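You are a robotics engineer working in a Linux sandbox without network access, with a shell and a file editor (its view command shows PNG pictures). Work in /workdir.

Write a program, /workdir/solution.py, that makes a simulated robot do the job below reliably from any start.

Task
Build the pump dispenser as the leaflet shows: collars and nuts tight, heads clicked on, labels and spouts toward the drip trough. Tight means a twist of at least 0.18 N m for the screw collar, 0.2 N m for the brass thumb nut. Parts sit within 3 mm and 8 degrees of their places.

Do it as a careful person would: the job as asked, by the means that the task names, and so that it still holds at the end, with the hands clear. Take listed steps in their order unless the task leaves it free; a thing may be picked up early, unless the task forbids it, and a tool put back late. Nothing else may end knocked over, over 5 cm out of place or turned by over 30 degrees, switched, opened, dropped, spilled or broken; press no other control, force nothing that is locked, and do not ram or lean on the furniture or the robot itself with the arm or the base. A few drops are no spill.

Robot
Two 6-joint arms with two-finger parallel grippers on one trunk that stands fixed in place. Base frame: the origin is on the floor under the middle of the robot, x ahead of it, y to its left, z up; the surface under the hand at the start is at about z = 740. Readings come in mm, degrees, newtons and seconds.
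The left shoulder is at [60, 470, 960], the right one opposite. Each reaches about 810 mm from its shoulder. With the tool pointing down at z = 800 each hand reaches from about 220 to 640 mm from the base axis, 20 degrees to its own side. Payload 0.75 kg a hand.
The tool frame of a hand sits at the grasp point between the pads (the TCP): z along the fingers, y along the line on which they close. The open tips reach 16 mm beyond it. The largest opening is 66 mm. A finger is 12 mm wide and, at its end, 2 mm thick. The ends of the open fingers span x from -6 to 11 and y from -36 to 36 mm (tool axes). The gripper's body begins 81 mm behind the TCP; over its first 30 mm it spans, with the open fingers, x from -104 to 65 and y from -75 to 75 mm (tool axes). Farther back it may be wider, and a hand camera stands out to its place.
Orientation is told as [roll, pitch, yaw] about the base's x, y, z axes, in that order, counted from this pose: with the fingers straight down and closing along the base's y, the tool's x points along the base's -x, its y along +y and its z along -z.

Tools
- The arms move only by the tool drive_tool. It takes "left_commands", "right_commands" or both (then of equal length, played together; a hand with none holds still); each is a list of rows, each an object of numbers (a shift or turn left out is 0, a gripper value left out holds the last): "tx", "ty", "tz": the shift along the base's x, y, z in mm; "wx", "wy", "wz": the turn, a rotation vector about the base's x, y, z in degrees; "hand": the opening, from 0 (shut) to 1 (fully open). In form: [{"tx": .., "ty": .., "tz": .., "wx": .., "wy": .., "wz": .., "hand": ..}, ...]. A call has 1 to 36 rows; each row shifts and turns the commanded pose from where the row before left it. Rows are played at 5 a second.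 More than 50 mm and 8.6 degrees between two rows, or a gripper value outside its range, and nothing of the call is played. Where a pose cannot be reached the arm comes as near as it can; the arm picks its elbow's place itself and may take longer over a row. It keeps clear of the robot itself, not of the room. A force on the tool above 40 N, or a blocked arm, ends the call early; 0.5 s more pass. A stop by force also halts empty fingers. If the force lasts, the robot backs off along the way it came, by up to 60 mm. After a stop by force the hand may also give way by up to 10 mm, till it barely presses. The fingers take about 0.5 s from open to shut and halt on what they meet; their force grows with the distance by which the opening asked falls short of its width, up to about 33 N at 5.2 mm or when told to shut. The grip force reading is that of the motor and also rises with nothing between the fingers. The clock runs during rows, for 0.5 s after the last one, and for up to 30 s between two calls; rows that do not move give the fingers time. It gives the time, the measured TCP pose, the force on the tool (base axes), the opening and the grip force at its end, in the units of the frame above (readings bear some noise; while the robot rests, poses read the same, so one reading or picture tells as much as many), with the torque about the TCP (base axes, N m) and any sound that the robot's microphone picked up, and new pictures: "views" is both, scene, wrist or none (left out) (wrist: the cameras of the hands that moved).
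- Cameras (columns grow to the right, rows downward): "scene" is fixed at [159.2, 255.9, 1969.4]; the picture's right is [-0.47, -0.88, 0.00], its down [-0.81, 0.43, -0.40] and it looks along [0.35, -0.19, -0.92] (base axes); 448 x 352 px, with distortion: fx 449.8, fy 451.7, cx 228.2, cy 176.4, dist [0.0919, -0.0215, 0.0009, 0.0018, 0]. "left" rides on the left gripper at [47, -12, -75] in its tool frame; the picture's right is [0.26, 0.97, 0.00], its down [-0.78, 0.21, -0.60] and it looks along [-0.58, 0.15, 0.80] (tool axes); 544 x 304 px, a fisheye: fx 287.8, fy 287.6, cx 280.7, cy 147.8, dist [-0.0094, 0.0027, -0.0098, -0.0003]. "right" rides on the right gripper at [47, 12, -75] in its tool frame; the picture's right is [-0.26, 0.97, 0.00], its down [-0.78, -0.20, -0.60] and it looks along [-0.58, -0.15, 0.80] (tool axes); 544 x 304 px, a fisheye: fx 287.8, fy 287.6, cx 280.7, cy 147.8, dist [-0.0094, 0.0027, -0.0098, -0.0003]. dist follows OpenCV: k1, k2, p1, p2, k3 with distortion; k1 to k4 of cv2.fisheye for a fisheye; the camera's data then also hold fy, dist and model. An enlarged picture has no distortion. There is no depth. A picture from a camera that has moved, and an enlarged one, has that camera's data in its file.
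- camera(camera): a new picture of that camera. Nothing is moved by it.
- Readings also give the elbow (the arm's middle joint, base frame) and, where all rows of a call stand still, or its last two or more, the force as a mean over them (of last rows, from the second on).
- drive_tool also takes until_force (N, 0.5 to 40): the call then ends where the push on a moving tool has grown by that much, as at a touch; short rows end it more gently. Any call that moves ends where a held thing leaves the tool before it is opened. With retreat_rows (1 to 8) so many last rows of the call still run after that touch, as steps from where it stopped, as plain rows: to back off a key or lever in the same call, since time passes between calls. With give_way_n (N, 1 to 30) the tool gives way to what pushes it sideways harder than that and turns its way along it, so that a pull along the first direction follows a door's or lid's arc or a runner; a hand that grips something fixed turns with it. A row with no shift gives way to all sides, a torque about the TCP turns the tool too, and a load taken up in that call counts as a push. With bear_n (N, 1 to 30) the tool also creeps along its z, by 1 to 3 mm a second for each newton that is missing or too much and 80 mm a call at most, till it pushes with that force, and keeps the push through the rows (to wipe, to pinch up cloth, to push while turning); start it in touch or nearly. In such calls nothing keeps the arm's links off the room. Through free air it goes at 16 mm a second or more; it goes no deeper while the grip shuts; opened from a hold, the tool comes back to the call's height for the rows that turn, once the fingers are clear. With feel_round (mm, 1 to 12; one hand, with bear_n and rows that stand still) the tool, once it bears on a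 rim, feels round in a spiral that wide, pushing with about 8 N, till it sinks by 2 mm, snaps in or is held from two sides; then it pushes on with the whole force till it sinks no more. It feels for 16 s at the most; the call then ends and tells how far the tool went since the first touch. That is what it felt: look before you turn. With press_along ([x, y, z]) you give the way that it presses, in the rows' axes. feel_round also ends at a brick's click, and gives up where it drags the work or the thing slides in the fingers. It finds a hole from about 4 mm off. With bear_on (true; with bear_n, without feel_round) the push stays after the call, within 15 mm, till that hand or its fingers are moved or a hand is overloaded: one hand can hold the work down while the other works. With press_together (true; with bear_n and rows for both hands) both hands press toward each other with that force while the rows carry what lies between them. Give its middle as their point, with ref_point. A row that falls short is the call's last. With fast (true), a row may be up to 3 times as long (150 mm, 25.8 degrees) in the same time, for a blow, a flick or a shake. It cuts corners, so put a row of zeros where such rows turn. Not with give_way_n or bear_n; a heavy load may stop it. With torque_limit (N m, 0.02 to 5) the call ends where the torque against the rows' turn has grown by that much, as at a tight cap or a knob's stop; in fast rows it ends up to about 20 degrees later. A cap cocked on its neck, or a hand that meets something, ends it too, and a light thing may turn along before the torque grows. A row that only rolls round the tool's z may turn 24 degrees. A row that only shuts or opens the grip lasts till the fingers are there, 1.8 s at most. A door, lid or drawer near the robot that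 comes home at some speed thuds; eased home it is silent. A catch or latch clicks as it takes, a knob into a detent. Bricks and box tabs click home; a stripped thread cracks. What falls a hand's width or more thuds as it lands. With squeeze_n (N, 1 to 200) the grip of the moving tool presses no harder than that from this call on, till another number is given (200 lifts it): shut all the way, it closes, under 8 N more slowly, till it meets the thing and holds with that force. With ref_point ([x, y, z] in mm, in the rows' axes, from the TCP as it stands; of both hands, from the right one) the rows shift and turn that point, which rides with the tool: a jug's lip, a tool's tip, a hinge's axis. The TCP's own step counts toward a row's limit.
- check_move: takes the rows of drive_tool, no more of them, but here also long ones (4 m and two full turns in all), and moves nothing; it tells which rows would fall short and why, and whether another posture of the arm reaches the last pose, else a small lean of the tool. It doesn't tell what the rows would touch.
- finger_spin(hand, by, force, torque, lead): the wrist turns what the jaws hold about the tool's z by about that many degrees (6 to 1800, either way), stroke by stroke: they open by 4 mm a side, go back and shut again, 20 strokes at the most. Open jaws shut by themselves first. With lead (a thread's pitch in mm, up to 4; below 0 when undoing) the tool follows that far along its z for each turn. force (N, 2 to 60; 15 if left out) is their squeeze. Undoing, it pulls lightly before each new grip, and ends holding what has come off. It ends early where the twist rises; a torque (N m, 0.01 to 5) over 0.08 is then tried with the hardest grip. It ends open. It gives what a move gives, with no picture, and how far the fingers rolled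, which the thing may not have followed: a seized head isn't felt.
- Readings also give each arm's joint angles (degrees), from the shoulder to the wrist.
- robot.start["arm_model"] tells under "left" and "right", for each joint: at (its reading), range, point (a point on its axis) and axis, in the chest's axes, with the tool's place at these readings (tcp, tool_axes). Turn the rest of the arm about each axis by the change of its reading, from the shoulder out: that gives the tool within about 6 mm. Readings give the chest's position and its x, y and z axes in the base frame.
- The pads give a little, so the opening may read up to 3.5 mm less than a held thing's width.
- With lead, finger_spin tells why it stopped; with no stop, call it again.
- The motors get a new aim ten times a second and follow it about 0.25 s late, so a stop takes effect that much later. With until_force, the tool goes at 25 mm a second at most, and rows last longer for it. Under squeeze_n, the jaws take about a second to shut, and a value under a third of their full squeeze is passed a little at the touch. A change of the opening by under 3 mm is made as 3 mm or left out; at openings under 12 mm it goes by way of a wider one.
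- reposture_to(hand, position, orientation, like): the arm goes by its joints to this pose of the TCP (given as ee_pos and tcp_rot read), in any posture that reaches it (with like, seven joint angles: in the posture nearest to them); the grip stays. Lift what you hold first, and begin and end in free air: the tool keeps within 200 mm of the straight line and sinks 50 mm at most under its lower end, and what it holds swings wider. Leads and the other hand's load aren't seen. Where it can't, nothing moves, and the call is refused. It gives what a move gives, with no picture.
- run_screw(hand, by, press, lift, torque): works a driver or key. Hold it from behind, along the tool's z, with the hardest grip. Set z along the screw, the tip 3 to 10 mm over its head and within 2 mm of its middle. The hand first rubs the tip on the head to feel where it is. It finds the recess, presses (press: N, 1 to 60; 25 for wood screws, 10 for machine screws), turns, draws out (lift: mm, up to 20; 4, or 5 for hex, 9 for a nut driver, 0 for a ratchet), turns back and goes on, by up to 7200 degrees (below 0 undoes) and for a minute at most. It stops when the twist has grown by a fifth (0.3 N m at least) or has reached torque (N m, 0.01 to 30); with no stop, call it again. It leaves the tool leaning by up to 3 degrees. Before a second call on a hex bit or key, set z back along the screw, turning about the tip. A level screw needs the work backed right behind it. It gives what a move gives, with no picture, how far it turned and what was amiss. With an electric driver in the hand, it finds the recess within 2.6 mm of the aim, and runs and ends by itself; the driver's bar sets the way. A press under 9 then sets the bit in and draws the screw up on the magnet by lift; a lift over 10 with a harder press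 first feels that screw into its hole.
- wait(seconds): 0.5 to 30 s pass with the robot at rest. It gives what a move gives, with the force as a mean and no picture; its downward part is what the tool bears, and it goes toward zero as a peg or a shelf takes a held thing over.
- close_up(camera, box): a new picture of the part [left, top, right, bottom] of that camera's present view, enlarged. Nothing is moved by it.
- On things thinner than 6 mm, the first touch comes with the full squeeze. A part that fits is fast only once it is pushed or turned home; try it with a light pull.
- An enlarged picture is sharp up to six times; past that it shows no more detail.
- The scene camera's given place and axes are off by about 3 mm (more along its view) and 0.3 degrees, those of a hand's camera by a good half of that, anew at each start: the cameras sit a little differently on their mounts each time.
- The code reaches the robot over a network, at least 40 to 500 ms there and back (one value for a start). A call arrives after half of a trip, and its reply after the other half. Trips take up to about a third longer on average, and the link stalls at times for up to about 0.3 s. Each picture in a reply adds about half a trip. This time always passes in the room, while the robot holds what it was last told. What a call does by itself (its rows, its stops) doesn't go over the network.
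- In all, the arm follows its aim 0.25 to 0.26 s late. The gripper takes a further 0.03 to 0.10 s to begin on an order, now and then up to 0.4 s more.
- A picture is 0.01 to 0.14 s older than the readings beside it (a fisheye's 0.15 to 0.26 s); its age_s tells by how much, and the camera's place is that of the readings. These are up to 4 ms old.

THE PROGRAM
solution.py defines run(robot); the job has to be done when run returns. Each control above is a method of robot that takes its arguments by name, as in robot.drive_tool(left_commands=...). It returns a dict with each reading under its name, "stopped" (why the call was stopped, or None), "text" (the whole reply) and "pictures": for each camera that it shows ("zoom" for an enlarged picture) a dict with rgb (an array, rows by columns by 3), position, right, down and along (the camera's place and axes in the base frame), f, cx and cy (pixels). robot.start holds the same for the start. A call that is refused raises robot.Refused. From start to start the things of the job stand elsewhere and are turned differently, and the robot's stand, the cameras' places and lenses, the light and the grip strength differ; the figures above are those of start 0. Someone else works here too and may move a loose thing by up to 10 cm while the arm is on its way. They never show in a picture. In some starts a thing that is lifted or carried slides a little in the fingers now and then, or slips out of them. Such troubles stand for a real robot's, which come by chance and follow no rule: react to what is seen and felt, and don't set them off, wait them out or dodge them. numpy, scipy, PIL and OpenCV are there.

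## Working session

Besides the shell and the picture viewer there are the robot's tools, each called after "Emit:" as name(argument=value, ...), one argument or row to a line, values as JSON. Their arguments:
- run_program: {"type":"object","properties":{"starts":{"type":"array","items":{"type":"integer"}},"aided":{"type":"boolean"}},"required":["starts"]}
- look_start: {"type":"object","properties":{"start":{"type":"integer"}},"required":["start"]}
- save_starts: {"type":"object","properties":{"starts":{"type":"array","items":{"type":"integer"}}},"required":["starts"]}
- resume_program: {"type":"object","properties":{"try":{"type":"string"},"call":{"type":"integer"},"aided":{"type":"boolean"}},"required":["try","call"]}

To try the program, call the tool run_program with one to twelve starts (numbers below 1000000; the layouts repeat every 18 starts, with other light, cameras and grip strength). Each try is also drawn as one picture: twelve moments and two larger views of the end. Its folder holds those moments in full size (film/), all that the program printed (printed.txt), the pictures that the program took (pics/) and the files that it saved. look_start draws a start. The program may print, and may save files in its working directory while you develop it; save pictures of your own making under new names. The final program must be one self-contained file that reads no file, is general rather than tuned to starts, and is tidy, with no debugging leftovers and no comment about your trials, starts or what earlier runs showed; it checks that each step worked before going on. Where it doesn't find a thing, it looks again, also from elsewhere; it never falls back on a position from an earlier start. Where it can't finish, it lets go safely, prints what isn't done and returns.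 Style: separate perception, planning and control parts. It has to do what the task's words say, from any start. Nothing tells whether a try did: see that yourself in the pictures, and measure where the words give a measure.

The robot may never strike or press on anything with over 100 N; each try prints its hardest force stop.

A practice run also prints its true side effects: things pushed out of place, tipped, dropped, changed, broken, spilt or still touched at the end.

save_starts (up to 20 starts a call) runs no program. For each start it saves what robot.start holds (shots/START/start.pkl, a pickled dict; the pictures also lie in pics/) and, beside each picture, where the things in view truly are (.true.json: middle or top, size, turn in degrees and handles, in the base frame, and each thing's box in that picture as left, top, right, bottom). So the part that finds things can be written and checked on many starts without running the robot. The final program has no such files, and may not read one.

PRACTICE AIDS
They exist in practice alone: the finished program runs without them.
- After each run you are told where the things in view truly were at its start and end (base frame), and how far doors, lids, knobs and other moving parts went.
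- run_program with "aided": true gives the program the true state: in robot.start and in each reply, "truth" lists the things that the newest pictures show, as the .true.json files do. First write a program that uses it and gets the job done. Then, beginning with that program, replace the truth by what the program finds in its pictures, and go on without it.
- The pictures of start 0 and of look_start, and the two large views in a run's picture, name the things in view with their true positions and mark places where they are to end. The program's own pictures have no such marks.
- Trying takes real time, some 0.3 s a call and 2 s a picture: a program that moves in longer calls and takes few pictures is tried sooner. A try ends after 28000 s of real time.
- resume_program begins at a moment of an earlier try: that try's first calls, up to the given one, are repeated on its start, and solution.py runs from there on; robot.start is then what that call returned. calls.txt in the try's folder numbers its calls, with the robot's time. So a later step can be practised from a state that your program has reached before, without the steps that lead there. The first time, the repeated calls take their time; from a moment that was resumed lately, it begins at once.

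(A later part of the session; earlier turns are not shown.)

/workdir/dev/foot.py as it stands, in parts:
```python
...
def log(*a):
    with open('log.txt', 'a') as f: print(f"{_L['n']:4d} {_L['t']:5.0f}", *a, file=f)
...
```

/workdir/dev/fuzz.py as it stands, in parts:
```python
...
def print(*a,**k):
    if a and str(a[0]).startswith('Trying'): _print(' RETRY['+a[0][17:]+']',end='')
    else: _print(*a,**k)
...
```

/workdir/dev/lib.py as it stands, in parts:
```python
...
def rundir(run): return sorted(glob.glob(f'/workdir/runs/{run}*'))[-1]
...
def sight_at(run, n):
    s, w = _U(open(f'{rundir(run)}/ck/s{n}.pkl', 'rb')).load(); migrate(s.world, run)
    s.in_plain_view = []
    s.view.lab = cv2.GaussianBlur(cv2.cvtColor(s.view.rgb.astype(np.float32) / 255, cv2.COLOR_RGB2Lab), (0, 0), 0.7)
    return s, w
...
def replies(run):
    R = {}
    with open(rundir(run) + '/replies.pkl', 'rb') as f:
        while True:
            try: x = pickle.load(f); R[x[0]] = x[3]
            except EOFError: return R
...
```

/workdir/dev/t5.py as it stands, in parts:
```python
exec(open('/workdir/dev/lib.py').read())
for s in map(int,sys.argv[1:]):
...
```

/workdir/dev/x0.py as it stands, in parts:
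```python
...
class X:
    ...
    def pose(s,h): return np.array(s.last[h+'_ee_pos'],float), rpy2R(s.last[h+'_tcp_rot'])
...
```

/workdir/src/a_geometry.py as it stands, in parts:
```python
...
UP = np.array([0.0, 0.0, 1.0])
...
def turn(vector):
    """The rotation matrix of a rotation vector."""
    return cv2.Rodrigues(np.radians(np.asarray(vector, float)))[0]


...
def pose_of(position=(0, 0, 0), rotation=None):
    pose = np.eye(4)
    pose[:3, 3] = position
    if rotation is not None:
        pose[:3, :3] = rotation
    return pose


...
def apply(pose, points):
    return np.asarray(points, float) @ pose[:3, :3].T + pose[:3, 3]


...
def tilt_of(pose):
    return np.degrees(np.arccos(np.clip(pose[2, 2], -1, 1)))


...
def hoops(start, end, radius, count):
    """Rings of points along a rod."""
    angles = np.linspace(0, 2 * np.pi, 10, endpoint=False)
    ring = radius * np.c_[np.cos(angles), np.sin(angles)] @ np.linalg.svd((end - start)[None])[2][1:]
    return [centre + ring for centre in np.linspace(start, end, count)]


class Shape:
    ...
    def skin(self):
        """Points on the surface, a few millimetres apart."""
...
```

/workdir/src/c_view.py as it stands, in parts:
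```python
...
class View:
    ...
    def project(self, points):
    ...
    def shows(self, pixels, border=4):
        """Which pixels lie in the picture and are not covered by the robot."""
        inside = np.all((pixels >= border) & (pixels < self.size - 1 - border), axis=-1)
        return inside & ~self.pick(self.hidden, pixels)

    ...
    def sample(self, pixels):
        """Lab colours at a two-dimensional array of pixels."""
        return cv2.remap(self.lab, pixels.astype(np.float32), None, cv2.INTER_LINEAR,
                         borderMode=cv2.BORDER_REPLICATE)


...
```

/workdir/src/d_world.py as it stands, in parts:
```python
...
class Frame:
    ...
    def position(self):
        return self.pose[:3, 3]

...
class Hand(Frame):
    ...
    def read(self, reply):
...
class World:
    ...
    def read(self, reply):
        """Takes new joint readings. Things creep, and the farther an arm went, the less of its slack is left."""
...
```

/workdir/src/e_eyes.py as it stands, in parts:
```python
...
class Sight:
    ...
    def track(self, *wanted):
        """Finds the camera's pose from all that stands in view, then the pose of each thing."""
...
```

```bash
cd /workdir; cat src/b_parts*
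```

```text
# ======================================================================================
# The parts. Each frame lies under the part's middle, with -x toward label, spout or trough.
# ======================================================================================

PLATE_TOP, RAIL_TOP, POCKET_TOP, POST_TOP, STUD_TOP = 10.0, 15.0, 44.0, 122.0, 144.0
ROW_X, SEAT_X = 20.0, -34.0         # the row of pockets and posts; the trough's seat
POCKET_YS, POST_YS = (66.0, 0.0, -66.0), (112.0, -112.0)
BODY_TOP, NECK_TOP, STEM_TOP, TUBE_LENGTH = 92.0, 106.0, 39.0, 95.0
SPOUT_X = -14.0                     # where a head's spout stands clear of its body
LABEL = np.array([-22.3, 0.0, 68.0])        # the middle of the print on a flask
SLEEVE_YS, SLEEVE_TOP = (60.0, 0.0, -60.0), 109.0
CRADLE_TOP, BAR_THICKNESS = 18.0, 8.0
BAR_WEB = 7.3       # beside its middle hole: pads that close further than this have rolled the bar square to them


def stand_shape():
    shape = Shape()
    shape.box(-0.4, 0, 2, PLATE_TOP, 56.5, 127.5)
    for y in POCKET_YS:
        shape.box(ROW_X, y, PLATE_TOP, POCKET_TOP, 25.8, 25.8, solid=False)
        shape.frame(ROW_X, y, POCKET_TOP, 23.1, 23.1)
        for wall in (-24.5, 24.5):
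            shape.fill(ROW_X + wall, y, PLATE_TOP, POCKET_TOP, 1.3, 25.8)
            shape.fill(ROW_X, y + wall, PLATE_TOP, POCKET_TOP, 25.8, 1.3)
        shape.loop([(ROW_X - 26, y + dy, z) for dy, z in ((-22, 29.7), (22, 29.7), (22, 43.5), (-22, 43.5))])
    for y, side in zip(POST_YS, (1, -1)):
        shape.cylinder(ROW_X, y, PLATE_TOP, POST_TOP, 6.5)
        shape.rod((ROW_X, y, POST_TOP), (ROW_X, y, STUD_TOP), 2.9)
        rail = [(SEAT_X + x, side * end) for x, end in ((-17.8, 30), (-17.8, 96.3), (17.8, 96.3), (17.8, 30))]
        for z, (start, end) in itertools.product((PLATE_TOP, RAIL_TOP), zip(rail, rail[1:])):
            shape.line((*start, z), (*end, z))
        for x, middle, half_x, half_y in ((-19, 63, 1.2, 33), (19, 63, 1.2, 33), (0, 97.5, 20.2, 1.2)):
            shape.fill(SEAT_X + x, side * middle, PLATE_TOP - 1, RAIL_TOP, half_x, half_y)
    return shape


def trough_shape():
    shape = Shape(dark=True)
    shape.box(0, 0, 2.7, 17.3, 16.4, 89)
    shape.box(0, 0, 2.7, 17.3, 10.4, 95)
    for x, y in itertools.product((-10.4, 10.4), (-89, 89)):
        shape.cylinder(x, y, 2.7, 17.3, 6)
    return shape


def flask_shape():
    shape = Shape()
    shape.rounded_box(0, BODY_TOP, 22, 22, 5)
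    shape.cylinder(0, 0, BODY_TOP, NECK_TOP, 11.8)
    shape.ring(0, 0, NECK_TOP, 9)
    shape.loop([(-22.1, y, z) for y, z in ((-16.7, 42), (16.7, 42), (16.7, 82.5), (-16.7, 82.5))])
    return shape


def tube_shape():
    """The frame lies under the flange."""
    shape = Shape()
    for low, high, radius in ((0, 2, 12), (2, 16.5, 6.4), (19, STEM_TOP, 3.9)):
        shape.cylinder(0, 0, low, high, radius)
    shape.rod((0, 0, -28), (0, 0, -1), 7.5)
    shape.rod((0, 0, -TUBE_LENGTH), (0, 0, -36), 3)
    return shape


def collar_shape():
    shape = Shape(dark=True)
    shape.cylinder(0, 0, 0, 17, 16)
    return shape


def bar_shape():
    shape = Shape()
    shape.box(0, 0, 0, BAR_THICKNESS, 16, 125, solid=False)
    for side in (-1, 1):
        for x, y, half_x, half_y in ((12, 0, 4, 125), (0, 33, 16, 25), (0, 99.5, 16, 25.5)):
            shape.fill(side * x, side * y, 0, BAR_THICKNESS, half_x, half_y)
    for y in POCKET_YS + POST_YS:
        shape.ring(0, y, BAR_THICKNESS, 8.7 if y in POCKET_YS else 3.4)
    return shape


def nut_shape():
    shape = Shape()
    shape.cylinder(0, 0, 5, 14.4, 12.9)
    shape.rod((0, 0, 0), (0, 0, 5), 6.9)
    for z, radius in ((0, 6.9), (0, 4), (15, 3.3)):
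        shape.ring(0, 0, z, radius)
    return shape


def head_shape():
    shape = Shape(dark=True)
    shape.cylinder(0, 0, 0, 21.2, 11.4)
    shape.rod((-10.4, 0, 18.1), (-39.7, 0, 18.1), 3.8)
    shape.rod((-39.7, 0, 18.1), (-46.2, 0, 10.8), 3.8)
    return shape


def rack_shape():
    shape = Shape()
    shape.box(0, 0, 0, 7, 28, 85)
    for y in SLEEVE_YS:
        shape.cylinder(0, y, 7, SLEEVE_TOP, 13)
    return shape


def cradle_shape():
    shape = Shape()
    shape.box(0, 0, 0, 4, 22, 72)
    for y in (-66, 66):
        shape.box(0, y, 4, CRADLE_TOP, 22, 6)
    return shape


def leaflet_shape():
    """A sheet that stands on its long edge."""
    shape = Shape()
    shape.loop([(0, 210, 0), (0, -210, 0), (0, -210, 299), (0, 210, 299)])
    shape.fill(0.5, 0, 0, 299, 0.5, 210)
    return shape


# Colours against the table's: bounds on log green, log red / green and log blue / green.
GREY = ((-0.55, -0.11, 0.08), (0.15, 0.0, 0.26))
SLATE = ((-1.1, -0.22, 0.1), (-0.2, -0.085, 0.4))
BLACK = ((-9.0, -0.16, 0.0), (-0.55, 0.06, 0.5))
WHITE = ((-0.12, -0.1, 0.045), (9.0, 0.03, 0.3))
ORANGE = ((-1.2, 0.26, -9.0), (0.2, 9.0, -0.1))
GREEN = ((-1.2, -9.0, -0.5), (0.2, -0.22, 0.2))
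BRASS = ((-1.2, 0.05, -9.0), (0.4, 0.3, -0.35))
WOOD = ((-1.0, 0.08, -0.4), (0.0, 0.3, -0.05))


@dataclass(frozen=True)
class Handle:
    """Where the pads close on a part."""
    point: tuple
    width: float
    approach: float             # the opening on the way there
    release: float              # the opening to let go of it
    play: float = 4.0           # how far from the width the pads may stop in a sound grip


@dataclass(frozen=True, eq=False)
class Kind:
    name: str
    shape: Shape
    colour: tuple
    span: float = 360.0         # the range of turns about z that are told apart; 0 if round
    handles: tuple = ()         # the usual one, then those for awkward cases
    rests: tuple = (np.eye(4),)     # its poses on a table at the origin: as laid out, then as fallen
    lift: float = 25.0          # how far it has to rise to come free
    thread: float = 0.0         # how far it sinks in a turn
    tight: float = 0.0          # N m
    flat: tuple = ()            # two radii between which its top is flat and its underside is not
    score: float = 0.5          # how well it has to match to count as found


def lying(height, *turns):
    return pose_of(height * UP, functools.reduce(np.matmul, map(turn, turns)))


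STANDING, SIDEWAYS, OVER = np.eye(4), (0, 90, 0), (0, 180, 0)
STAND = Kind("stand", stand_shape(), GREY, score=0.42)
TROUGH = Kind("drip trough", trough_shape(), BLACK, 180, (Handle((0, 0, 17.5), 33, 55, 36),), score=0.68)
SHAMPOO = Kind("shampoo flask", flask_shape(), ORANGE, 360,
               (Handle((0, 0, 101), 24, 46, 31), Handle((0, 0, 42), 51, 66, 64, 10)),
               (STANDING, lying(22, (0, -90, 0)), lying(29, (0, -90, 0), (0, 0, 45))), score=0.57)
CONDITIONER = replace(SHAMPOO, name="conditioner flask", colour=WHITE)
BODY_WASH = replace(SHAMPOO, name="body wash flask", colour=GREEN)
TUBE = Kind("dip tube", tube_shape(), WHITE, 0,
            (Handle((0, 0, 11), 13, 44, 22), Handle((0, 0, -20), 15, 30, 28), Handle((0, 0, -84), 6, 20, 20)),
            (lying(12, (0, 84.6, 0)),), lift=TUBE_LENGTH + 8)
COLLAR = Kind("screw collar", collar_shape(), BLACK, 0, (Handle((0, 0, 11), 32, 54, 39),),
              (STANDING, lying(16, SIDEWAYS), lying(17, OVER)), thread=3, tight=0.18, flat=(9.5, 13.8), score=0.68)
BAR = Kind("locking bar", bar_shape(), GREY, 180,
           (Handle((0, 0, 5), 32, 54, 41), *(Handle((x, 0, 4), 10, 22, 19) for x in (-11.5, 11.5))),
           (pose_of(CRADLE_TOP * UP), STANDING), score=0.62)
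NUT = Kind("thumb nut", nut_shape(), BRASS, 0, (Handle((0, 0, 10), 25.5, 47, 37),),
           (STANDING, lying(12.9, SIDEWAYS), lying(15, OVER)), thread=1, tight=0.2, flat=(7, 10.5))
HEAD = Kind("pump head", head_shape(), BLACK, 360, (Handle((0, 0, 11), 23, 45, 32), Handle((0, 0, 5), 23, 36, 30)),
            (STANDING, lying(11.4, SIDEWAYS), lying(22.5, OVER),
             lying(11.4, SIDEWAYS, (0, 0, 99.5)), lying(11.4, SIDEWAYS, (0, 0, -99.5))), score=0.68)
RACK = Kind("tube rack", rack_shape(), SLATE, 180, score=0.45)
CRADLE = Kind("bar rest", cradle_shape(), WOOD, 180)
LEAFLET = Kind("leaflet", leaflet_shape(), WHITE, 60, rests=(lying(0, (0, 30, 0)),))
FLASKS = (SHAMPOO, CONDITIONER, BODY_WASH)      # from left to right, as on the leaflet


# ======================================================================================
# The robot
# ======================================================================================

SIDES = {"left": -1, "right": 1}
TOOL_DOWN = np.diag([-1.0, 1.0, -1.0])
UPPER_ARM, FOREARM, HAND_LENGTH = np.array([59.55, 0.0, 300.0]), 300.0, 200.0
FULL_OPENING, TIP_Z, PAD_GIVE = 66.0, 16.0, 1.5

# Convex hulls of a shut finger in the tool frame.
BLADE = np.array([(8.8, -0.2, 16), (8.8, 0.8, 16), (-1.2, -0.3, 16.1), (-29.5, 7.4, -68.5),
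                  (24.9, 39.7, -68.5), (24.9, 9, -68.5), (-29.5, 39.7, -68.5)])
KNUCKLE = np.array([(17.7 + 10.5 * np.cos(a), y, -50.5 + 10.5 * np.sin(a))
                    for a in np.radians(range(-90, 91, 30)) for y in (6, 25)]
                   + [(x, y, -80) for x in (-20, 18) for y in (8, 34)])
# The gripper's rail, its two cameras and the wrist as boxes in the tool frame.
HAND_BOXES = np.array([[(-38, -75, -150), (38, 75, -68)], [(-104, -28, -150), (0, 28, -81)],
                       [(0, -32, -120), (66, 32, -66)], [(-40, -45, -245), (40, 45, -150)]])


def shoulder(side):
    return np.array([60.0, -470.0 * SIDES[side], 960.0])


def links(side, joints):
    """The pose of each link; the last one is the tool."""
    roll, pitch = SIDES[side] * UP, np.array([0.0, 1.0, 0.0])
    offsets = (shoulder(side), 0 * UP, UPPER_ARM, FOREARM * UP, 0 * UP, HAND_LENGTH * UP)
    steps = [pose_of(offset, turn(angle * axis))
             for offset, axis, angle in zip(offsets, (roll, pitch, pitch, roll, pitch, roll), joints)]
    return list(itertools.accumulate(steps, np.matmul))


def tool_pose(side, joints):
    return links(side, joints)[-1]


def jacobian(side, joints, pivot=None):
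    """The tool's twist about a pivot (the TCP, unless given) for each degree of each joint."""
    poses = links(side, joints)
    pivot = poses[-1][:3, 3] if pivot is None else pivot
    axes = np.array([pose[:3, 1] if i in (1, 2, 4) else SIDES[side] * pose[:3, 2] for i, pose in enumerate(poses)])
    return np.c_[np.radians(np.cross(axes, [pivot - pose[:3, 3] for pose in poses])), axes].T


def joints_for(side, pose):
    """The elbow-up, wrist-down posture for a tool pose; the arm is straight if that is too far."""
    wrist = pose[:3, 3] - HAND_LENGTH * pose[:3, 2] - shoulder(side)
    upper, bend = np.linalg.norm(UPPER_ARM), np.arctan2(UPPER_ARM[0], UPPER_ARM[2])
    elbow = np.arccos(np.clip((wrist @ wrist - upper ** 2 - FOREARM ** 2) / (2 * upper * FOREARM), -1, 1))
    swing = np.arctan2(wrist[1], wrist[0])
    lift = (np.arctan2(np.hypot(wrist[0], wrist[1]), wrist[2])
            - np.arctan2(FOREARM * np.sin(elbow), upper + FOREARM * np.cos(elbow)))
    rest = (turn(np.degrees((0, 0, swing))) @ turn(np.degrees((0, lift + elbow, 0)))).T @ pose[:3, :3]
    sign = SIDES[side]
    return np.degrees([sign * swing, lift - bend, elbow + bend, sign * np.arctan2(rest[1, 2], rest[0, 2]),
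                       np.arccos(np.clip(rest[2, 2], -1, 1)), sign * np.arctan2(rest[2, 1], -rest[2, 0])])


def gravity_load(side, joints):
    """The hand's lever on each joint, in metres: the joints sag in proportion to it."""
    weight_at = apply(tool_pose(side, joints), (0, 0, -HAND_LENGTH / 2))
    return -np.degrees(jacobian(side, joints, weight_at)[2]) / 1000


def finger_hulls(opening):
    return [(hull + (0, opening / 2, 0)) * (1, side, 1) for hull in (BLADE, KNUCKLE) for side in (-1, 1)]


def hand_hulls(opening):
    return [corners_of(box) for box in HAND_BOXES] + finger_hulls(opening)


def arm_hulls(side, joints, opening):
    """Convex point sets that cover the whole arm."""
    *poses, tool = links(side, joints)
    base, elbow, wrist = (pose[:3, 3] for pose in poses[1:4])
    ball = 58 * unit(np.delete(list(itertools.product((-1, 0, 1), repeat=3)), 13, axis=0))
    spine = (base - 150 * UP, base, elbow, wrist)
    return ([np.r_[start + ball, end + ball] for start, end in zip(spine, spine[1:])]
            + [apply(tool, hull) for hull in hand_hulls(opening)])


def finger_shape(opening):
    """The edges of the fingers that stand out in their own hand's camera."""
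    shape = Shape()
    for near, outer, far, far_base, outer_base, *_ in finger_hulls(opening)[:2]:
        shape.line(near, far)
        shape.line(far, far + 0.55 * (far_base - far))
        shape.line(outer, outer + 0.45 * (outer_base - outer))
    return shape


def hand_distance(points, opening, stroke):
    """How far the nearest of some points in the tool frame is from the hand, as each finger closes by a stroke."""
    x, y, z = points[:, 0], np.abs(points[:, 1]) - opening / 2, points[:, 2]
    back = TIP_Z - z
    gaps = [np.c_[np.maximum(0.98 * (x - 9 - 0.24 * back), 0.95 * (-x - 1.5 - 0.33 * back)),
                  np.maximum(-y - stroke, 0.91 * (y - 1.5 - 0.46 * back)), np.maximum(-back, back - 90)]]
    gaps += [np.maximum(low - points, points - high) for low, high in HAND_BOXES]
    gaps = np.vstack(gaps)
    return np.min(np.linalg.norm(np.maximum(gaps, 0), axis=1) + np.minimum(gaps.max(1), 0), initial=np.inf)
```

```bash
cd /workdir; cat src/d_world*; cat dev/lib.py; cat dev/mk.py; cat dev/foot.py
```

```text
# ======================================================================================
# Perception: where everything is, and how well that is known
# ======================================================================================

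CREEP = (0.05, 0.05, 0.02, 0.02, 0.02, 0.04)      # how far a thing may move unnoticed during a call


class Frame:
    """A pose on a parent. Its error is a twist in its own axes, one block of the world's filter."""

    def __init__(self, world, parent, local, errors):
        self.parent, self.local, self.block = parent, local, world.allocate(errors)
        world.frames.append(self)

    @property
    def pose(self):
        return self.parent.pose @ self.local if self.parent else self.local

    @property
    def position(self):
        return self.pose[:3, 3]

    @property
    def root(self):
        return self.parent.root if self.parent else self

    def add_slopes(self, slopes, pivot, sign):
        slopes[:, self.block] += sign * lever(self.pose, pivot)
        if self.parent:
            self.parent.add_slopes(slopes, pivot, sign)

    def correct(self, change):
        self.local = self.local @ twist_about(np.zeros(3), change[self.block])


class Thing(Frame):
    def __init__(self, world, kind):
        super().__init__(world, None, np.eye(4), np.ones(6))
        self.kind, self.lost, self.fitted = kind, True, False
        self.handle = kind.handles[0] if kind.handles else None
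        self.haunts = []        # (parent, local pose) pairs that it may have dropped into
        self.refuted = []       # the poses in which a hand has looked for it in vain since it was last held
        world.things.append(self)

    @property
    def known(self):
        return not self.lost and (not isinstance(self.parent, Thing) or self.parent.known)

    @property
    def loose(self):
        return self.handle is not None and self.parent is None

    @property
    def body(self):
        return self.kind.shape, self.pose

    @property
    def skin(self):
        return apply(self.pose, self.kind.shape.skin)

    @property
    def grip_point(self):
        return apply(self.pose, self.handle.point)


class Hand(Frame):
    """The true tool pose: the joint readings, plus offsets and flex, plus passing slack in the base's axes."""

    OFFSETS = (1.2, 0.7, 0.9, 3.0, 2.5, 2.5)
    FLEX = (0.01, 1.5, 1.5, 6.0, 6.0, 0.01)
    SLACK = np.array([1.5, 1.5, 1.5, 0.5, 0.5, 0.5])

    def __init__(self, world, side, start):
        super().__init__(world, None, np.eye(4), self.SLACK)
        self.side, self.held = side, None
        self.failures = []      # postures in which a move or a grasp went wrong
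        self.calibration, self.joint_block = np.zeros(12), world.allocate(self.OFFSETS + self.FLEX)
        self.read(start)
        mount = inverse(self.reading) @ View(start["pictures"][side]).pose
        self.camera = Frame(world, self, mount, (1.3, 1.3, 1.3, 0.15, 0.15, 0.15))

    def read(self, reply):
        rotation = Rotation.from_euler("xyz", reply[self.side + "_tcp_rot"], degrees=True).as_matrix()
        self.reading = pose_of(reply[self.side + "_ee_pos"], rotation @ TOOL_DOWN)
        self.opening = reply[self.side + "_width"]
        self.push = reply[self.side + "_ft_force"][2]
        self.twist = -self.reading[:3, 2] @ reply[self.side + "_torque"]
        rounded = np.delete(reply[self.side + "_joint angles"], 2).astype(float)
        slopes = jacobian(self.side, rounded)
        miss = twist_between(tool_pose(self.side, rounded), self.reading)
        self.joints = rounded + np.linalg.solve(slopes.T @ slopes + np.eye(6), slopes.T @ miss)
        self.load = gravity_load(self.side, self.joints)
        self.locate()

    def locate(self):
        self.true_joints = self.joints + self.calibration[:6] + self.calibration[6:] * self.load
        self.flange = tool_pose(self.side, self.true_joints)

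    @property
    def pose(self):
        return pose_of(self.flange[:3, 3] + self.local[:3, 3], self.local[:3, :3] @ self.flange[:3, :3])

    def readings_for(self, pose):
        """The joint readings at which the tool truly has that pose."""
        flange = pose_of(pose[:3, 3] - self.local[:3, 3], self.local[:3, :3].T @ pose[:3, :3])
        joints = joints_for(self.side, flange) - self.calibration[:6]
        return joints - self.calibration[6:] * gravity_load(self.side, joints)

    def add_slopes(self, slopes, pivot, sign):
        slopes[:, self.block] += sign * lever(pose_of(self.position), pivot)
        columns = jacobian(self.side, self.true_joints, pivot)
        slopes[:, self.joint_block] += sign * np.c_[columns, columns * self.load]

    def correct(self, change):
        super().correct(change)
        self.calibration += change[self.joint_block]
        self.locate()


class World:
    """A Kalman filter over the things, the hands and the cameras."""

    def __init__(self, start):
        self.covariance, self.frames, self.things = np.zeros((0, 0)), [], []
        self.hands = {side: Hand(self, side, start) for side in SIDES}
        self.overview = View(start["pictures"]["scene"])
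        self.scene = Frame(self, None, self.overview.pose, (3, 3, 6, 0.3, 0.3, 0.3))

    def allocate(self, errors):
        size = len(self.covariance)
        self.covariance = np.pad(self.covariance, (0, len(errors)))
        self.covariance[size:, size:] = np.diag(np.square(errors))
        return slice(size, size + len(errors))

    def all(self, *kinds):
        return [thing for thing in self.things if thing.known and (thing.kind in kinds or not kinds)]

    def on_floor(self, spots, thing):
        """Spots on the table, raised onto the stand's plate or the rack's where a part would lie on these."""
        spots = spots.copy()
        for holder in self.all(STAND, RACK) if thing.handle else ():
            low, high = holder.kind.shape.boxes[0]
            local = apply(inverse(holder.pose), spots)[:, :2]
            spots[np.all((local > low[:2]) & (local < high[:2]), axis=1), 2] += high[2]
        return spots

    def read(self, reply):
        """Takes new joint readings. Things creep, and the farther an arm went, the less of its slack is left."""
        for thing in self.things:
            self.covariance[thing.block, thing.block] += np.diag(np.square(CREEP))
        for hand in self.hands.values():
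            before = hand.joints
            hand.read(reply)
            travel = np.linalg.norm((hand.joints - before) * (1, 1, 1, 1, 1, 0.1))
            kept = np.exp(-travel / 60 - min(travel, 1) / 50)
            hand.local = blend(np.eye(4), hand.local, kept)
            self.covariance[hand.block] *= kept
            self.covariance[:, hand.block] *= kept
            self.covariance[hand.block, hand.block] += np.diag((1 - kept ** 2) * hand.SLACK ** 2)

    def slopes(self, frame, reference, pivot):
        """How the twist of a frame against a reference depends on the filter's errors."""
        slopes = np.zeros((6, len(self.covariance)))
        for member, sign in ((frame, 1), (reference, -1)):
            if member:
                member.add_slopes(slopes, pivot, sign)
        return slopes

    def doubt(self, frame, reference, pivot):
        slopes = self.slopes(frame, reference, pivot)
        return slopes @ self.covariance @ slopes.T

    def measure(self, frame, reference, pivot, information, pull):
        """Takes in a twist of a frame against a reference; pull is information times twist."""
        slopes = self.slopes(frame, reference, pivot)
        shared = self.covariance @ slopes.T
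        gain = shared @ np.linalg.inv(np.eye(6) + information @ slopes @ shared)
        covariance = self.covariance - gain @ information @ shared.T
        self.covariance = (covariance + covariance.T) / 2
        change = gain @ pull
        for member in self.frames:
            member.correct(change)

    def loosen(self, thing, errors, about=None):
        """Allows for a thing having moved, by errors along and about the base's axes or a pose's."""
        about = pose_of(thing.position) if about is None else about
        spread = lever(inverse(thing.pose) @ about, np.zeros(3)) * errors
        self.covariance[thing.block, thing.block] += spread @ spread.T

    def put(self, thing, parent, local, errors):
        """Forgets what was known of a thing's pose and sets it anew."""
        thing.parent, thing.local, thing.lost = parent, local, False
        self.covariance[thing.block] = self.covariance[:, thing.block] = 0
        self.loosen(thing, errors)

    def hand_over(self, thing, parent, spin=0.0):
        """Lets a thing ride on a new parent from where it is now, with its model spun about its axis."""
        pose, carry = spun(thing.pose, spin), np.eye(len(self.covariance))
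        carry[thing.block] = lever(pose, thing.position).T @ self.slopes(thing, parent, thing.position)
        self.covariance = carry @ self.covariance @ carry.T
        thing.parent, thing.local = parent, inverse(parent.pose) @ pose if parent else pose

    def constrain(self, thing, reference, pose, errors):
        """Takes in that a thing has a pose, within errors along and about the base's axes."""
        information = np.diag(1 / np.square(errors))
        self.measure(thing, reference, thing.position, information, information @ twist_between(thing.pose, pose))


import sys,json,glob,pickle,time,os
for _f in sorted(glob.glob('/workdir/src/[a-y]_*.py')): exec(compile(open(_f).read(),_f,'exec'))
sys.path.insert(0,'/workdir/dev'); from montage import montage
np.set_printoptions(suppress=True,linewidth=200,precision=2)
def load(f):
    d=json.load(open(f.replace('.png','.json'))); d['rgb']=cv2.imread(f)[...,::-1]; return View(d)
def overlay(sight,s=1,things=None):
    v=sight.view; im=cv2.resize(v.rgb[...,::-1],None,fx=s,fy=s,interpolation=cv2.INTER_CUBIC)
    h=cv2.resize(v.hidden.astype(np.uint8),im.shape[1::-1])>0; im[h,0]=np.minimum(im[h,0].astype(int)+50,255)
    for t in things or sight.world.all():
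        seen=outline(v,sight.camera.pose,[t.body],sight.screens(t)); q=sight.quality.get(t)
        c=(255,255,0) if q is None else (0,255,0) if q>.5 else (0,0,255)
        for p in seen.pixels: cv2.circle(im,tuple(np.round(((p+.5)*s-.5)*16).astype(int)),8,c,-1,cv2.LINE_AA,4)
    return im
def truth(s):
    th={}
    for c in ('scene','left','right'):
        for t in json.load(open(f'/workdir/shots/{s%18}/pics/000_{c}.true.json'))['things']: th[(t['name'],tuple(t['centre']))]=t
    out=[]
    for t in th.values():
        P=upright(*t['centre'][:2],t['foot_top_z'][0],t['yaw']+90)
        if 'head' in t['name']: P=P@pose_of((18.5,0,0))
        out.append((t['name'],P))
    return out

_G = {k: v for k, v in globals().items() if isinstance(v, Kind) or isinstance(v, type) and v.__module__ == Kind.__module__}
class _U(pickle.Unpickler):
    def persistent_load(s, k): return None if k == 'robot' else _G[k]
def rundir(run): return sorted(glob.glob(f'/workdir/runs/{run}*'))[-1]
def migrate(world, run):
    for t in world.things: t.refuted = getattr(t, "refuted", []); t.haunts = getattr(t, "haunts", [])
    if int(run[:3]) > 26: return
    st = [t for t in world.things if t.kind is STAND][0]; st.local = st.local @ pose_of((3, 0, 0))
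    for t in world.things:
        if t.parent is st: t.local = pose_of((-3, 0, 0)) @ t.local
        if t.handle and not hasattr(t.handle, 'release'): t.handle = t.kind.handles[0]
def sight_at(run, n):
    s, w = _U(open(f'{rundir(run)}/ck/s{n}.pkl', 'rb')).load(); migrate(s.world, run)
    s.in_plain_view = []
    s.view.lab = cv2.GaussianBlur(cv2.cvtColor(s.view.rgb.astype(np.float32) / 255, cv2.COLOR_RGB2Lab), (0, 0), 0.7)
    return s, w
def sight_numbers(run): return sorted(int(f.split('/s')[-1][:-4]) for f in glob.glob(rundir(run) + '/ck/s*.pkl'))
def replies(run):
    R = {}
    with open(rundir(run) + '/replies.pkl', 'rb') as f:
        while True:
            try: x = pickle.load(f); R[x[0]] = x[3]
            except EOFError: return R
def topview(world, im=None, col=None):
    im = np.full((330, 640, 3), 255, np.uint8) if im is None else im
    P = lambda p: (int((650 - p[1]) / 2), int((850 - p[0]) / 2))
    for h in SIDES:
        for r in (540, 700): cv2.circle(im, P(shoulder(h)), r // 2, (200, 220, 200), 1)
    cv2.rectangle(im, P(TABLE_AREA[0]), P(TABLE_AREA[1]), (180, 180, 180))
    for t in world.all():
        for p in t.skin: cv2.circle(im, P(p), 0, col or {SHAMPOO: (0, 120, 255), BODY_WASH: (0, 150, 0), NUT: (0, 180, 220), STAND: (200, 0, 0), BAR: (0, 0, 200)}.get(t.kind, (0, 0, 0)), 1)
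    return im
def replay(run, a, b, each):
    """re-tracks the recorded pictures from checkpoint a to call b"""
    job, first, name, args = _U(open(f'{rundir(run)}/ck/{a}.pkl', 'rb')).load(); R = replies(run); ns = set(sight_numbers(run)); migrate(job.world, run)
    for p, q in zip(job.places, leaflet_places(job.stand)): p.offset, p.rims, p.proud = q.offset, q.rims, q.proud
    for n in range(a + 1, b + 1):
        if n in ns:
            s, w = sight_at(run, n); w = [job.world.things[s.world.things.index(t)] for t in w]
            s2 = Sight(job.world, s.view, job.world.frames[s.world.frames.index(s.camera)]); each(n, s2, w, job, args)
        elif 'left_ee_pos' in R[n]: job.world.read(R[n])
def full(run):
    R = {}
    with open(rundir(run) + '/replies.pkl', 'rb') as f:
        while True:
            try: x = pickle.load(f); R[x[0]] = x
            except EOFError: return R
# mk.py final | mk.py [resume=folder:call] [until=n] [skip=a,b] [strict=1] [extra=file]
import sys,glob
src=''.join(open(f).read() for f in sorted(glob.glob('/workdir/src/*.py')))
if sys.argv[1:]==['final']: open('/workdir/solution.py','w').write(src.rstrip()+'\n'); sys.exit()
c=dict(a.split('=') for a in sys.argv[1:]); extra=open(c.pop('extra')).read() if 'extra' in c else ''
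if 'resume' in c: f,n=c['resume'].split(':'); c['resume']=glob.glob(f'/workdir/runs/{f}*')[0]+f'/ck/{n}.pkl'; c['call']=int(n); open(c['resume'])
for k in ('until','p','rows'):
    if k in c: c[k]=int(c[k])
if 'skip' in c: c['skip']=[int(x) for x in c['skip'].split(',')]
s=src+f'CFG={c!r}\n'+open('/workdir/dev/foot.py').read()+extra; compile(s,'s','exec'); open('/workdir/solution.py','w').write(s)

# ---------------------------------------------------------------- development harness
import pickle, time, os, traceback
np.set_printoptions(suppress=True, linewidth=200, precision=1)
_L = dict(n=0, t=0, job=None, step=0, truth=None)
os.makedirs('ov', exist_ok=True); os.makedirs('ck', exist_ok=True)
def log(*a):
    with open('log.txt', 'a') as f: print(f"{_L['n']:4d} {_L['t']:5.0f}", *a, file=f)
def short(t): return t.kind.name.split()[0 if t.kind in FLASKS else -1][:5]
class _Proxy:
    def __init__(s, r): s._r = r; s.start = r.start; s.Refused = r.Refused
    def __getattr__(s, name):
        def f(**k):
            key = next((a for a in k if 'commands' in a), None); hand = key and _L['job'].world.hands[key[:-9]]
            if key and _L.get('drop') is not None and hand.held:
                rows, n = k[key], _L['drop']; _L['drop'] -= len(rows) + 3
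                if _L['drop'] < 0:
                    _L['drop'] = None; n = min(n, len(rows) - 1, 33); w = min((hand.opening + 9) / 66, 1)
                    r = f(**{**k, key: rows[:n] + [dict(x, hand=w) for x in (rows[n:] + [{}])[:2]]})
                    log('INJECTED DROP', short(hand.held), r[hand.side + '_ee_pos'])
                    return dict(f(**{key: [dict(hand=0)]}), stopped='injected')
            elif key: _L['drop'] = None
            try: r = getattr(s._r, name)(**k)
            except s.Refused as e: log('REFUSED', name, e); raise
            _L['n'] += 1; _L['t'] = r.get('time', _L['t']); _L['last'] = r if 'time' in r else _L.get('last')
            if r.get('truth'): _L['truth'] = r['truth']
            with open('replies.pkl', 'ab') as o: pickle.dump((_L['n'], name, k, {a: b for a, b in r.items() if a != 'pictures'}), o)
            extra = [l for l in r['text'].split('\n') if l and not l.startswith(('left_', 'right_', 'time', 'chest', 'left joints', 'right joints', 'stops so', 'truth'))]
            if extra and name not in ('camera', 'close_up'): log('  >', name, {a: b for a, b in k.items() if 'comm' not in a and name != 'reposture_to'} or '', ' | '.join(extra)[:330])
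            return r
        return f
_G = {k: v for k, v in globals().items() if isinstance(v, Kind) or isinstance(v, type) and v.__module__ == Kind.__module__}
class _P(pickle.Pickler):
    def persistent_id(s, o):
        if isinstance(o, _Proxy): return 'robot'
        if isinstance(o, (Kind, type)): return next((k for k, v in _G.items() if v is o), None)
def checkpoint(name, *args):
    with open(f"ck/{_L['n']}.pkl", 'wb') as f: _P(f).dump((_L['job'], _L['step'], name, args))
def hook(cls, name, before=None, after=None):
    old = getattr(cls, name, None)
    if old is None: return
    def new(s, *a, **k):
        x = before(s, *a, **k) if before else None
        r = old(s, *a, **k)
        if after: after(s, r, x, *a, **k)
        return r
    setattr(cls, name, new)
def _overlay(sight, s=2):
    v = sight.view; im = cv2.resize(v.rgb[..., ::-1], None, fx=s, fy=s, interpolation=cv2.INTER_CUBIC)
    for t, q in sight.quality.items():
        if t.lost: continue
        seen = outline(v, sight.camera.pose, [t.body], sight.screens(t))
        for p in seen.pixels: cv2.circle(im, tuple(np.round(((p + .5) * s - .5) * 16).astype(int)), 12, (0, 255, 0) if q > .5 else (0, 0, 255), -1, cv2.LINE_AA, 4)
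    cv2.imwrite(f"ov/{_L['n']:03d}.jpg", im)
def _pre(s, *w):
    ov, s.world.overview = s.world.overview, None; lab, s.view.lab = s.view.lab, None
    with open(f"ck/s{_L['n']}.pkl", 'wb') as f: _P(f).dump((s, w))
    s.world.overview, s.view.lab = ov, lab
    return time.process_time(), {t: inverse(s.camera.pose) @ t.pose for t in w}
def _post(s, r, x, *w):
    o = ''
    for t in dict.fromkeys(w):
        d = twist_between(s.camera.pose @ x[1][t], t.pose)
        o += f" {short(t)} {s.quality.get(t, -1):.2f} d{np.linalg.norm(d[:3]):.1f}/{np.linalg.norm(d[3:]):.1f}"
    log(f'  look {time.process_time() - x[0]:.1f}s', o, '|', ' '.join(f'{short(t)[:3]}{q * 100:.0f}' for t, q in s.quality.items() if t not in w)); _overlay(s)
hook(Sight, 'track', _pre, _post)
hook(Sight, 'find', None, lambda s, r, x, t, *a, **k: (log('  find', short(t), r and f'{s.quality[t]:.2f}', t.position.round(), round(yaw_of(t.pose)), round(tilt_of(t.pose))) if _L['step'] or not r else 0, _overlay(s, 1)))
hook(Sight, 'recall', None, lambda s, r, x, t: log('  recall', short(t), r, round(s.quality.get(t, -1), 2)) if t in s.quality else 0)
hook(Sight, 'calibrate', lambda s: s.camera.local, lambda s, r, x: log('  mount', twist_between(x, s.camera.local)))
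def _went(s, r, x, postures, pace=45, opening=None, push=None, **k):
    free = push is None
    e = twist_between(tool_pose(s.side, postures[-1]), tool_pose(s.side, s.hand.joints)); d = np.linalg.norm(s.hand.position - x)
    log(f"  move {s.side[0]} {d:.0f}{'' if free else ' touch'} err", e, '' if free else _L['last'][s.side + '_ft_force'], '' if free else f'tw {s.hand.twist:.2f}')
hook(Arm, 'follow', lambda s, *a, **k: s.hand.position, _went)
hook(Arm, 'set_opening', None, lambda s, r, x, o, *a, **k: log('  opening', o, *a, s.hand.opening, _L['last'][s.side + '_gripper_force']))
hook(Robot, 'pick', lambda s, c: log('PICK', c.hand.side, short(c.thing), c.thing.position.round(), f'cost {c.cost:.1f} tilt {180 - tilt_of(c.grip):.0f}'))
def _arm_drop(s, c):
    rng = _L.setdefault('rng', np.random.default_rng(int(abs(s.robot.start['left_ee_pos'][0]) * 10) + _L['n']))
    n = _L.setdefault('drops', {}); name = short(c.thing)
    if name in CFG.get('drop', '') and rng.random() < CFG.get('p', 40) / 100 and n.get(name, 0) < (1 if c.thing.kind in FLASKS + (BAR, TROUGH) else 2):
        n[name] = n.get(name, 0) + 1; _L['next_drop'] = int(rng.integers(3, CFG.get('rows', 20)))
hook(Robot, 'pick', _arm_drop)
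hook(Robot, 'grasp', None, lambda s, r, x, c: _L.update(drop=_L.pop('next_drop', None)))
hook(Robot, 'set_down', lambda s, a, p: a.hand.held, lambda s, r, x, a, p: log('SETDOWN', x.position[:2], 'LOST' if x.lost else ''))
hook(Robot, 'drag', lambda s, st, d: log('DRAG', d.hand.side, st.position, round(yaw_of(st.pose)), d.shift, f'tilt {180 - tilt_of(d.hook):.0f} y {d.hook[1, 3]:.0f}'), lambda s, r, x, st, d: log('  stand', st.position, round(yaw_of(st.pose)), round(beyond_reach(st.pose))))
hook(Setback, '__init__', lambda s, *a: log('SETBACK', *a))
def _off(place, thing): return place.miss(thing)
hook(Place, 'miss', None, lambda s, r, x, t: log('  miss', r, _tr(s)) if traceback.extract_stack()[-3].name != '_off' else 0)
hook(Robot, 'insert', lambda s, a, p: (log('INSERT', short(p), 'ck'), checkpoint('_ins', a, p)))
Job._ins = lambda s, a, p: (s.insert(a, p), s.fasten(p), s.check(p))
Job._fin = lambda s, p: (s.fasten(p), s.check(p))
Job.parts = property(lambda s: s.laid_out + s.tubes)
hook(Job, 'fasten', lambda s, p: (log('FINISH', short(p), 'ck', _off(p, p.thing)[:3]), checkpoint('_fin', p)))
hook(Job, 'recover', lambda s: (log('RECOVER ck', [short(t) for t in s.parts if t.lost]), checkpoint(None)) if any(t.lost or t.parent in s.world.hands.values() for t in s.parts) else 0)
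hook(Robot, 'read_label', lambda s, f: yaw_of(f.pose), lambda s, r, x, f: log('  label', short(f), round(x), '->', round(yaw_of(f.pose))))
def _fatal(s, *a):
    if 'cannot be found' in a[0] or 'not found' in a[0]: raise RuntimeError(a[0])
hook(Setback, '__init__', None, lambda s, r, x, *a: _fatal(s, *a))
def _tr(place):
    c = [t for t in _L['truth'] or [] if place.kind.name in t['name'] and np.linalg.norm(t['centre'][:2] - place.pose[:2, 3]) < 35]
    return f"T {c[0]['foot_top_z'][0]:.0f} y{c[0]['yaw']:.0f} t{c[0]['tilt']:.0f}" if c else ''
def _truth(place):
    T = {}
    for t in _L['truth'] or []: T.setdefault(t['name'], []).append(t)
    st = T.get('dispenser stand')
    if st:
        P = inverse(upright(*st[0]['centre'][:2], yaw=st[0]['yaw'] + 90))
        for n in T:
            if place.kind.name in n: log('  truth', [(apply(P, t['centre'])[:2].round(1).tolist(), t['foot_top_z'], round(wrap(t['yaw'] - st[0]['yaw']))) for t in T[n] if np.linalg.norm(apply(P, t['centre'])[:2]) < 125])
def migrate(world, run):
    for t in world.things: t.refuted = getattr(t, "refuted", []); t.haunts = getattr(t, "haunts", [])
    if int(run[:3]) > 26: return
    st = [t for t in world.things if t.kind is STAND][0]; st.local = st.local @ pose_of((3, 0, 0))
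    for t in world.things:
        if t.parent is st: t.local = pose_of((-3, 0, 0)) @ t.local
        if t.handle and not hasattr(t.handle, 'release'): t.handle = t.kind.handles[0]
def run(robot):
    robot = _Proxy(robot); name = None
    if CFG.get('resume'):
        class U(pickle.Unpickler):
            def persistent_load(s, k): return robot if k == 'robot' else _G[k]
        job, first, name, args = U(open(CFG['resume'], 'rb')).load(); _L['n'] = CFG['call']; _L['last'] = robot.start
        migrate(job.world, CFG['resume'].split('/')[3])
        for t in job.world.things:
            if t.handle: t.handle = min(t.kind.handles, key=lambda h: np.abs(np.subtract(h.point, t.handle.point)).sum())
        for p, q in zip(job.places, leaflet_places(job.stand)): p.offset, p.rims, p.proud, p.sides, p.leeway = q.offset, q.rims, q.proud, q.sides, q.leeway
        log('resumed; drift', [np.abs(np.delete(robot.start[h + '_joint angles'], 2) - job.world.hands[h].joints).max().round(2) for h in SIDES]); job.world.read(robot.start)
    else: job, first = Job(robot), 0
    _L['job'] = job
    try:
        for i, step in enumerate(job.steps()):
            if i < first or i in CFG.get('skip', ()): continue
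            _L['step'] = i; log('STEP', i, 'ck'); checkpoint(None)
            if i > CFG.get('until', 99): break
            if name and i == first:
                try: getattr(job, name)(*args); step = None
                except Setback:
                    if CFG.get('strict'): raise
            if step: job.attempt(step) if hasattr(job, 'attempt') and not CFG.get('strict') else step()
            if 2 <= i < 2 + len(job.places): p = job.places[i - 2]; log('DONE', short(p), _off(p, p.thing)); _truth(p)
    except Exception as e:
        log(traceback.format_exc()[-700:] if not isinstance(e, Setback) else 'GAVE UP'); print('FAILED', repr(e))
    if hasattr(job, 'wind_up') and 'until' not in CFG: job.wind_up()
    log('END', *[f'{h.side} {h.calibration}' for h in job.world.hands.values()])
```

```bash
cd /workdir; ls runs | tail -8; awk '$1>=405 && $1<=480' runs/055_start205*/log.txt | grep -v "move\|opening" | cut -c1-170 | head -70; grep -n "def plan_righting" -A45 src/f_plan.py
```

```text
054_start207
054_start208
054_start209
054_start210
054_start211
055_start204
055_start205
055_start209
 405   655   look 0.2s  colla 0.83 d1.8/0.7 | sta66 tro60
 405   655 SETDOWN [359.3 -11.9] 
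 405   655 PICK right colla [ 349. -310.  740.] cost 0.4 tilt 0
 408   662   look 0.4s  colla 0.89 d0.9/0.5 | nut76 hea79
 410   664   look 0.3s  colla 0.83 d0.3/0.2 | nut63
 412   666   look 0.0s  colla 0.78 d0.4/0.1 | nut59
 415   672 INJECTED DROP colla [338.4, -132.5, 818.7]
 416   673 SETBACK the screw collar slipped out of the fingers
 416   673 RECOVER ck ['colla']
 421   681   look 0.3s  | sta76 tro80 bod72 bar72 tub81 col94 col89 hea94 hea94
 421   681   find colla 0.74 [ 422. -235.  756.] -4 90
 421   681   miss [ -65.7 -262.4 -104.8    0.1   -0.    -0. ] 
 421   681   miss [  -3.5 -486.   -88.8    4.8   89.8    0.7] 
 421   681   miss [-121.2 -119.6 -105.     0.1   -0.1   -0. ] 
 421   681 PICK right colla [ 422. -235.  756.] cost 3.3 tilt 52
 424   687   look 0.3s  colla 0.76 d1.3/1.6 | nut86
 426   689   look 0.0s  colla 0.72 d0.2/0.2 | nut83
 428   691   look 0.1s  colla 0.59 d0.4/0.2 | nut78
 430   693   look 0.1s  colla 0.63 d0.1/0.1 | nut78
 434   700   look 0.4s  colla 0.75 d0.7/0.3 | sta63 tro78 col73 col72 hea82
 438   706   look 0.5s  colla 0.69 d0.4/0.1 | sta68 tro78 col68 col74 hea77
 438   706 SETDOWN [327.7 -81.4] 
 438   706 PICK left colla [328. -81. 740.] cost 0.9 tilt 12
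 443   719   look 0.3s  colla 0.83 d4.0/0.1 | bar78 col86 hea82 hea81
 445   722   look 0.3s  colla 0.77 d0.2/0.1 | col78 hea81 hea76
 447   724   look 0.3s  colla 0.72 d0.2/0.1 | col74 hea79
 449   725   look 0.0s  colla 0.69 d0.2/0.0 | col74
 451   727   look 0.0s  colla 0.72 d0.3/0.1 | col76 hea81 hea72
 455   736   look 0.1s  colla 0.75 d0.2/0.8 | 
 459   741   look 0.1s  colla 0.82 d0.4/0.0 | 
 459   741 SETDOWN [556.2 319.2] 
 459   741 PICK left colla [556. 319. 740.] cost 1.4 tilt 0
 462   747   look 0.1s  colla 0.87 d0.5/0.1 | 
 464   750   look 0.1s  colla 0.85 d0.4/0.1 | 
 466   752   look 0.2s  colla 0.78 d0.4/0.0 | 
 468   755 INSERT colla ck
 470   759   look 0.5s  colla 0.79 d0.2/1.1 stand 0.75 d1.0/0.2 shamp 0.70 d1.0/0.2 | tro87 con77 tub74 col87 hea89
 471   762   miss [ 0.3 -0.2 56.  -0.2 -0.1 -0. ] T 900 y-136 t179
 472   762   look 0.3s  colla 0.79 d0.1/0.3 stand 0.76 d0.1/0.0 shamp 0.70 d0.0/0.1 | tro89 con79 tub80 tub78 col85 hea90
 472   762   miss [ 0.4 -0.2 55.9 -0.5 -0.2 -0. ] T 900 y-136 t179
 473   764   miss [ 1.4 -0.  45.5 -0.2 -0.3 -0. ] T 890 y-135 t179
 474   765   miss [ 0.1  0.1 41.4 -0.2 -0.   0. ] T 886 y-135 t179
 475   765   look 0.3s  colla 0.79 d0.0/0.1 stand 0.75 d0.4/0.0 shamp 0.70 d0.4/0.1 | tro87 con80 tub74 tub68 col83 hea90
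 475   765   miss [-0.2 -0.  41.3 -0.3 -0.1  0. ] T 886 y-135 t179
 476   768   miss [ 0.3 -0.6 29.2 -0.4 -0.2 -0. ] T 874 y-135 t179
 477   769   miss [ 0.  -0.1 18.2  0.  -0.2 -0. ] T 863 y-136 t179
 478   769   look 0.5s  colla 0.79 d0.0/0.0 stand 0.79 d0.5/0.2 shamp 0.71 d0.6/0.1 | tro87 con78 tub64 tub68 col83 hea89
 478   769   miss [ 0.3 -0.2 18.5  0.1 -0.3  0. ] T 863 y-136 t179
 479   772   miss [ 2.1 -1.5 13.6 -0.5 -0.6 -0. ] T 858 y-136 t179
 480   773   miss [-0.1 -0.1 19.  -0.1 -0.   0. ] T 863 y-135 t179
365:def plan_righting(world, thing, keep_clear):
366-    """A (carry, goal) that tips a fallen part a quarter turn toward upright, or lays it where that can be done.
367-
368-    A way to do so is a handle, the hand's azimuth against the part's top end, its pitch and roll as it takes the
369-    part, and its pitch as it puts it down. A tube cannot stand, so it is only tipped on its way into a flask.
370-    """
371-    kind, points = thing.kind, obstacles(world, thing)
372-    tips = [(kind.handles[0], 180, 51, 0, -38), (kind.handles[0], 0, -38, 0, 51)][:1 if kind is TUBE else 2]
373-    tips = [(kind.handles[1], 0, -24, 0, 52)] if kind is HEAD else tips
374-    moves = [(handle, side, pitch, roll, pitch) for handle, side, pitch, roll
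375-             in itertools.product(kind.handles[1:] or kind.handles, (0, 180), (0, 24, 42), (0, 16, -16))]
376-
377-    def cost_at(hand, handle, tool):
378-        return effort(hand, tool, handle.approach, 30, nearby(points, tool[:3, 3]))
379-
380-    def taking(hand, pose, handle, side, pitch, roll):
381-        """The cheapest (cost, tool pose) to take the part from a pose."""
382-        ends = [heading(pose[:3, 2])] if tilt_of(pose) < 135 else [heading(-pose[:3, 0])] if kind.span else AZIMUTHS
383-        rotations = [tool_rotation(end + side, pitch, roll) for end in ends]
384-        tools = [above_table(pose_of(apply(pose, handle.point) - rotation @ FINGERTIP, rotation), handle.approach)
385-                 for rotation in rotations]
386-        return min(((cost_at(hand, handle, tool), tool) for tool in tools), key=lambda option: option[0])
387-
388-    plans = []
389-    for hand in world.hands.values():
390-        spots = [spot[:3, 3] for spot in itertools.islice(free_spots(world, hand, thing, keep_clear, np.inf), 8)]
391-        for handle, side, before, roll, after in tips * (kind is not TUBE) + moves:
392-            pick_cost, tool = taking(hand, thing.pose, handle, side, before, roll)
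393-            grip, overhang = inverse(thing.pose) @ tool, np.linalg.norm(handle.point - kind.shape.middle)
394-            pick_cost += (8 + before / 25 + abs(roll) / 4 + overhang / 15) * (before == after)
395-            if pick_cost >= min((plan[0].cost for plan in plans), default=np.inf):
396-                continue
397-            for spot, slew in itertools.product(spots, (60, 100, -60, -100)):
398-                azimuth = heading(spot - shoulder(hand.side)) + slew
399-                goal = resting(kind, pose_of(spot, tool_rotation(azimuth, after, roll) @ grip[:3, :3].T))
400-                goal = shifted(goal, (spot - apply(goal, kind.shape.middle)) * (1, 1, 0))
401-                onward = min(4, *(taking(hand, goal, *way[:4])[0] for way in tips)) if tilt_of(goal) > 45 else 0
402-                cost = pick_cost + cost_at(hand, handle, above_table(goal @ grip, handle.release)) + onward
403-                plans.append((Carry(cost + reach_to(BUILDER, spot) / 300, hand, thing, handle, grip), goal))
404-    return min((plan for plan in plans if plan[0].cost < np.inf), key=lambda plan: plan[0].cost, default=None)
405-
406-
407-def plan_shift(world, thing, keep_clear=NO_POINTS):
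408-    """A (carry, spot) that brings a thing to where the builder can take it: from straight above, if possible.
409-
410-    Failing that, it goes to where the same hand gets a better grip on it, or where it makes room if that is all.
```

```bash
cd /workdir; cat > /tmp/t1.py <<'E'
exec(open('/workdir/dev/lib.py').read())
def stat(self,kind,pose):
    rim = kind.shape.skin[np.linalg.norm(kind.shape.skin[:, :2], axis=1) > kind.flat[1]]
    top = pose_of((*pose[:2, 3], apply(pose, rim)[:, 2].max()))
    rings = [hoops(0 * UP, UP, radius, 1)[0] @ turn(9 * radius * UP) for radius in np.linspace(*kind.flat, 12)]
    px=self.project(apply(top, rings))
    dim, bright = np.percentile(self.view.sample(px)[..., 0], (12, 88))
    return (bright - dim)/(bright + 5), self.view.shows(px).mean(), dim, bright
for run in ('055_start204','055_start205','055_start209'):
    R=replies(run)
    ns=[int(l.split()[0]) for l in open(rundir(run)+'/log.txt') if 'SETDOWN' in l]
    for n in ns:
        try: s,w=sight_at(run,n)
        except Exception as e: continue
        t=w[0]
        if not t.kind.flat: continue
        s.track(t)
        tr=[x for x in R[n].get('truth') or [] if t.kind.name in x['name'] and np.linalg.norm(x['centre'][:2]-t.position[:2])<25]
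        print(run,n,t.kind.name,round(tilt_of(t.pose)),tr and round(tr[0]['tilt']),np.array(stat(s,t.kind,t.pose)))
E
python /tmp/t1.py
```

```text
055_start204 376 screw collar 0 0 [ 0.18  1.    9.4  12.62]
055_start204 397 screw collar 0 0 [ 0.16  1.   17.51 21.7 ]
055_start204 412 screw collar 0 0 [ 0.08  1.   13.09 14.67]
055_start204 734 thumb nut 0 0 [ 0.14  1.   42.38 50.19]
055_start204 749 thumb nut 0 [] [ 0.28  1.   26.4  38.78]
055_start205 132 screw collar 0 0 [ 0.3   1.   30.96 46.08]
055_start205 405 screw collar 0 0 [ 0.3   1.   20.51 31.47]
055_start205 438 screw collar 0 180 [ 0.69  1.    3.08 21.45]
055_start205 459 screw collar 0 180 [ 0.68  1.    1.37 14.98]
055_start205 562 screw collar 0 180 [ 0.71  1.    2.33 20.63]
055_start205 661 screw collar 0 [] [ 0.59  1.    2.02 12.3 ]
055_start205 692 screw collar 88 90 [ 0.61  1.   13.45 41.78]
055_start205 707 screw collar 0 0 [ 0.12  1.   37.91 43.9 ]
055_start205 1018 thumb nut 0 [] [ 0.28  1.   48.4  69.13]
055_start205 1033 thumb nut 0 0 [ 0.16  1.   39.07 47.3 ]
055_start209 295 screw collar 0 0 [ 0.29  1.   13.9  21.77]
055_start209 310 screw collar 0 0 [ 0.14  1.   14.6  17.66]
055_start209 341 screw collar 0 0 [ 0.28  1.   21.66 31.98]
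```

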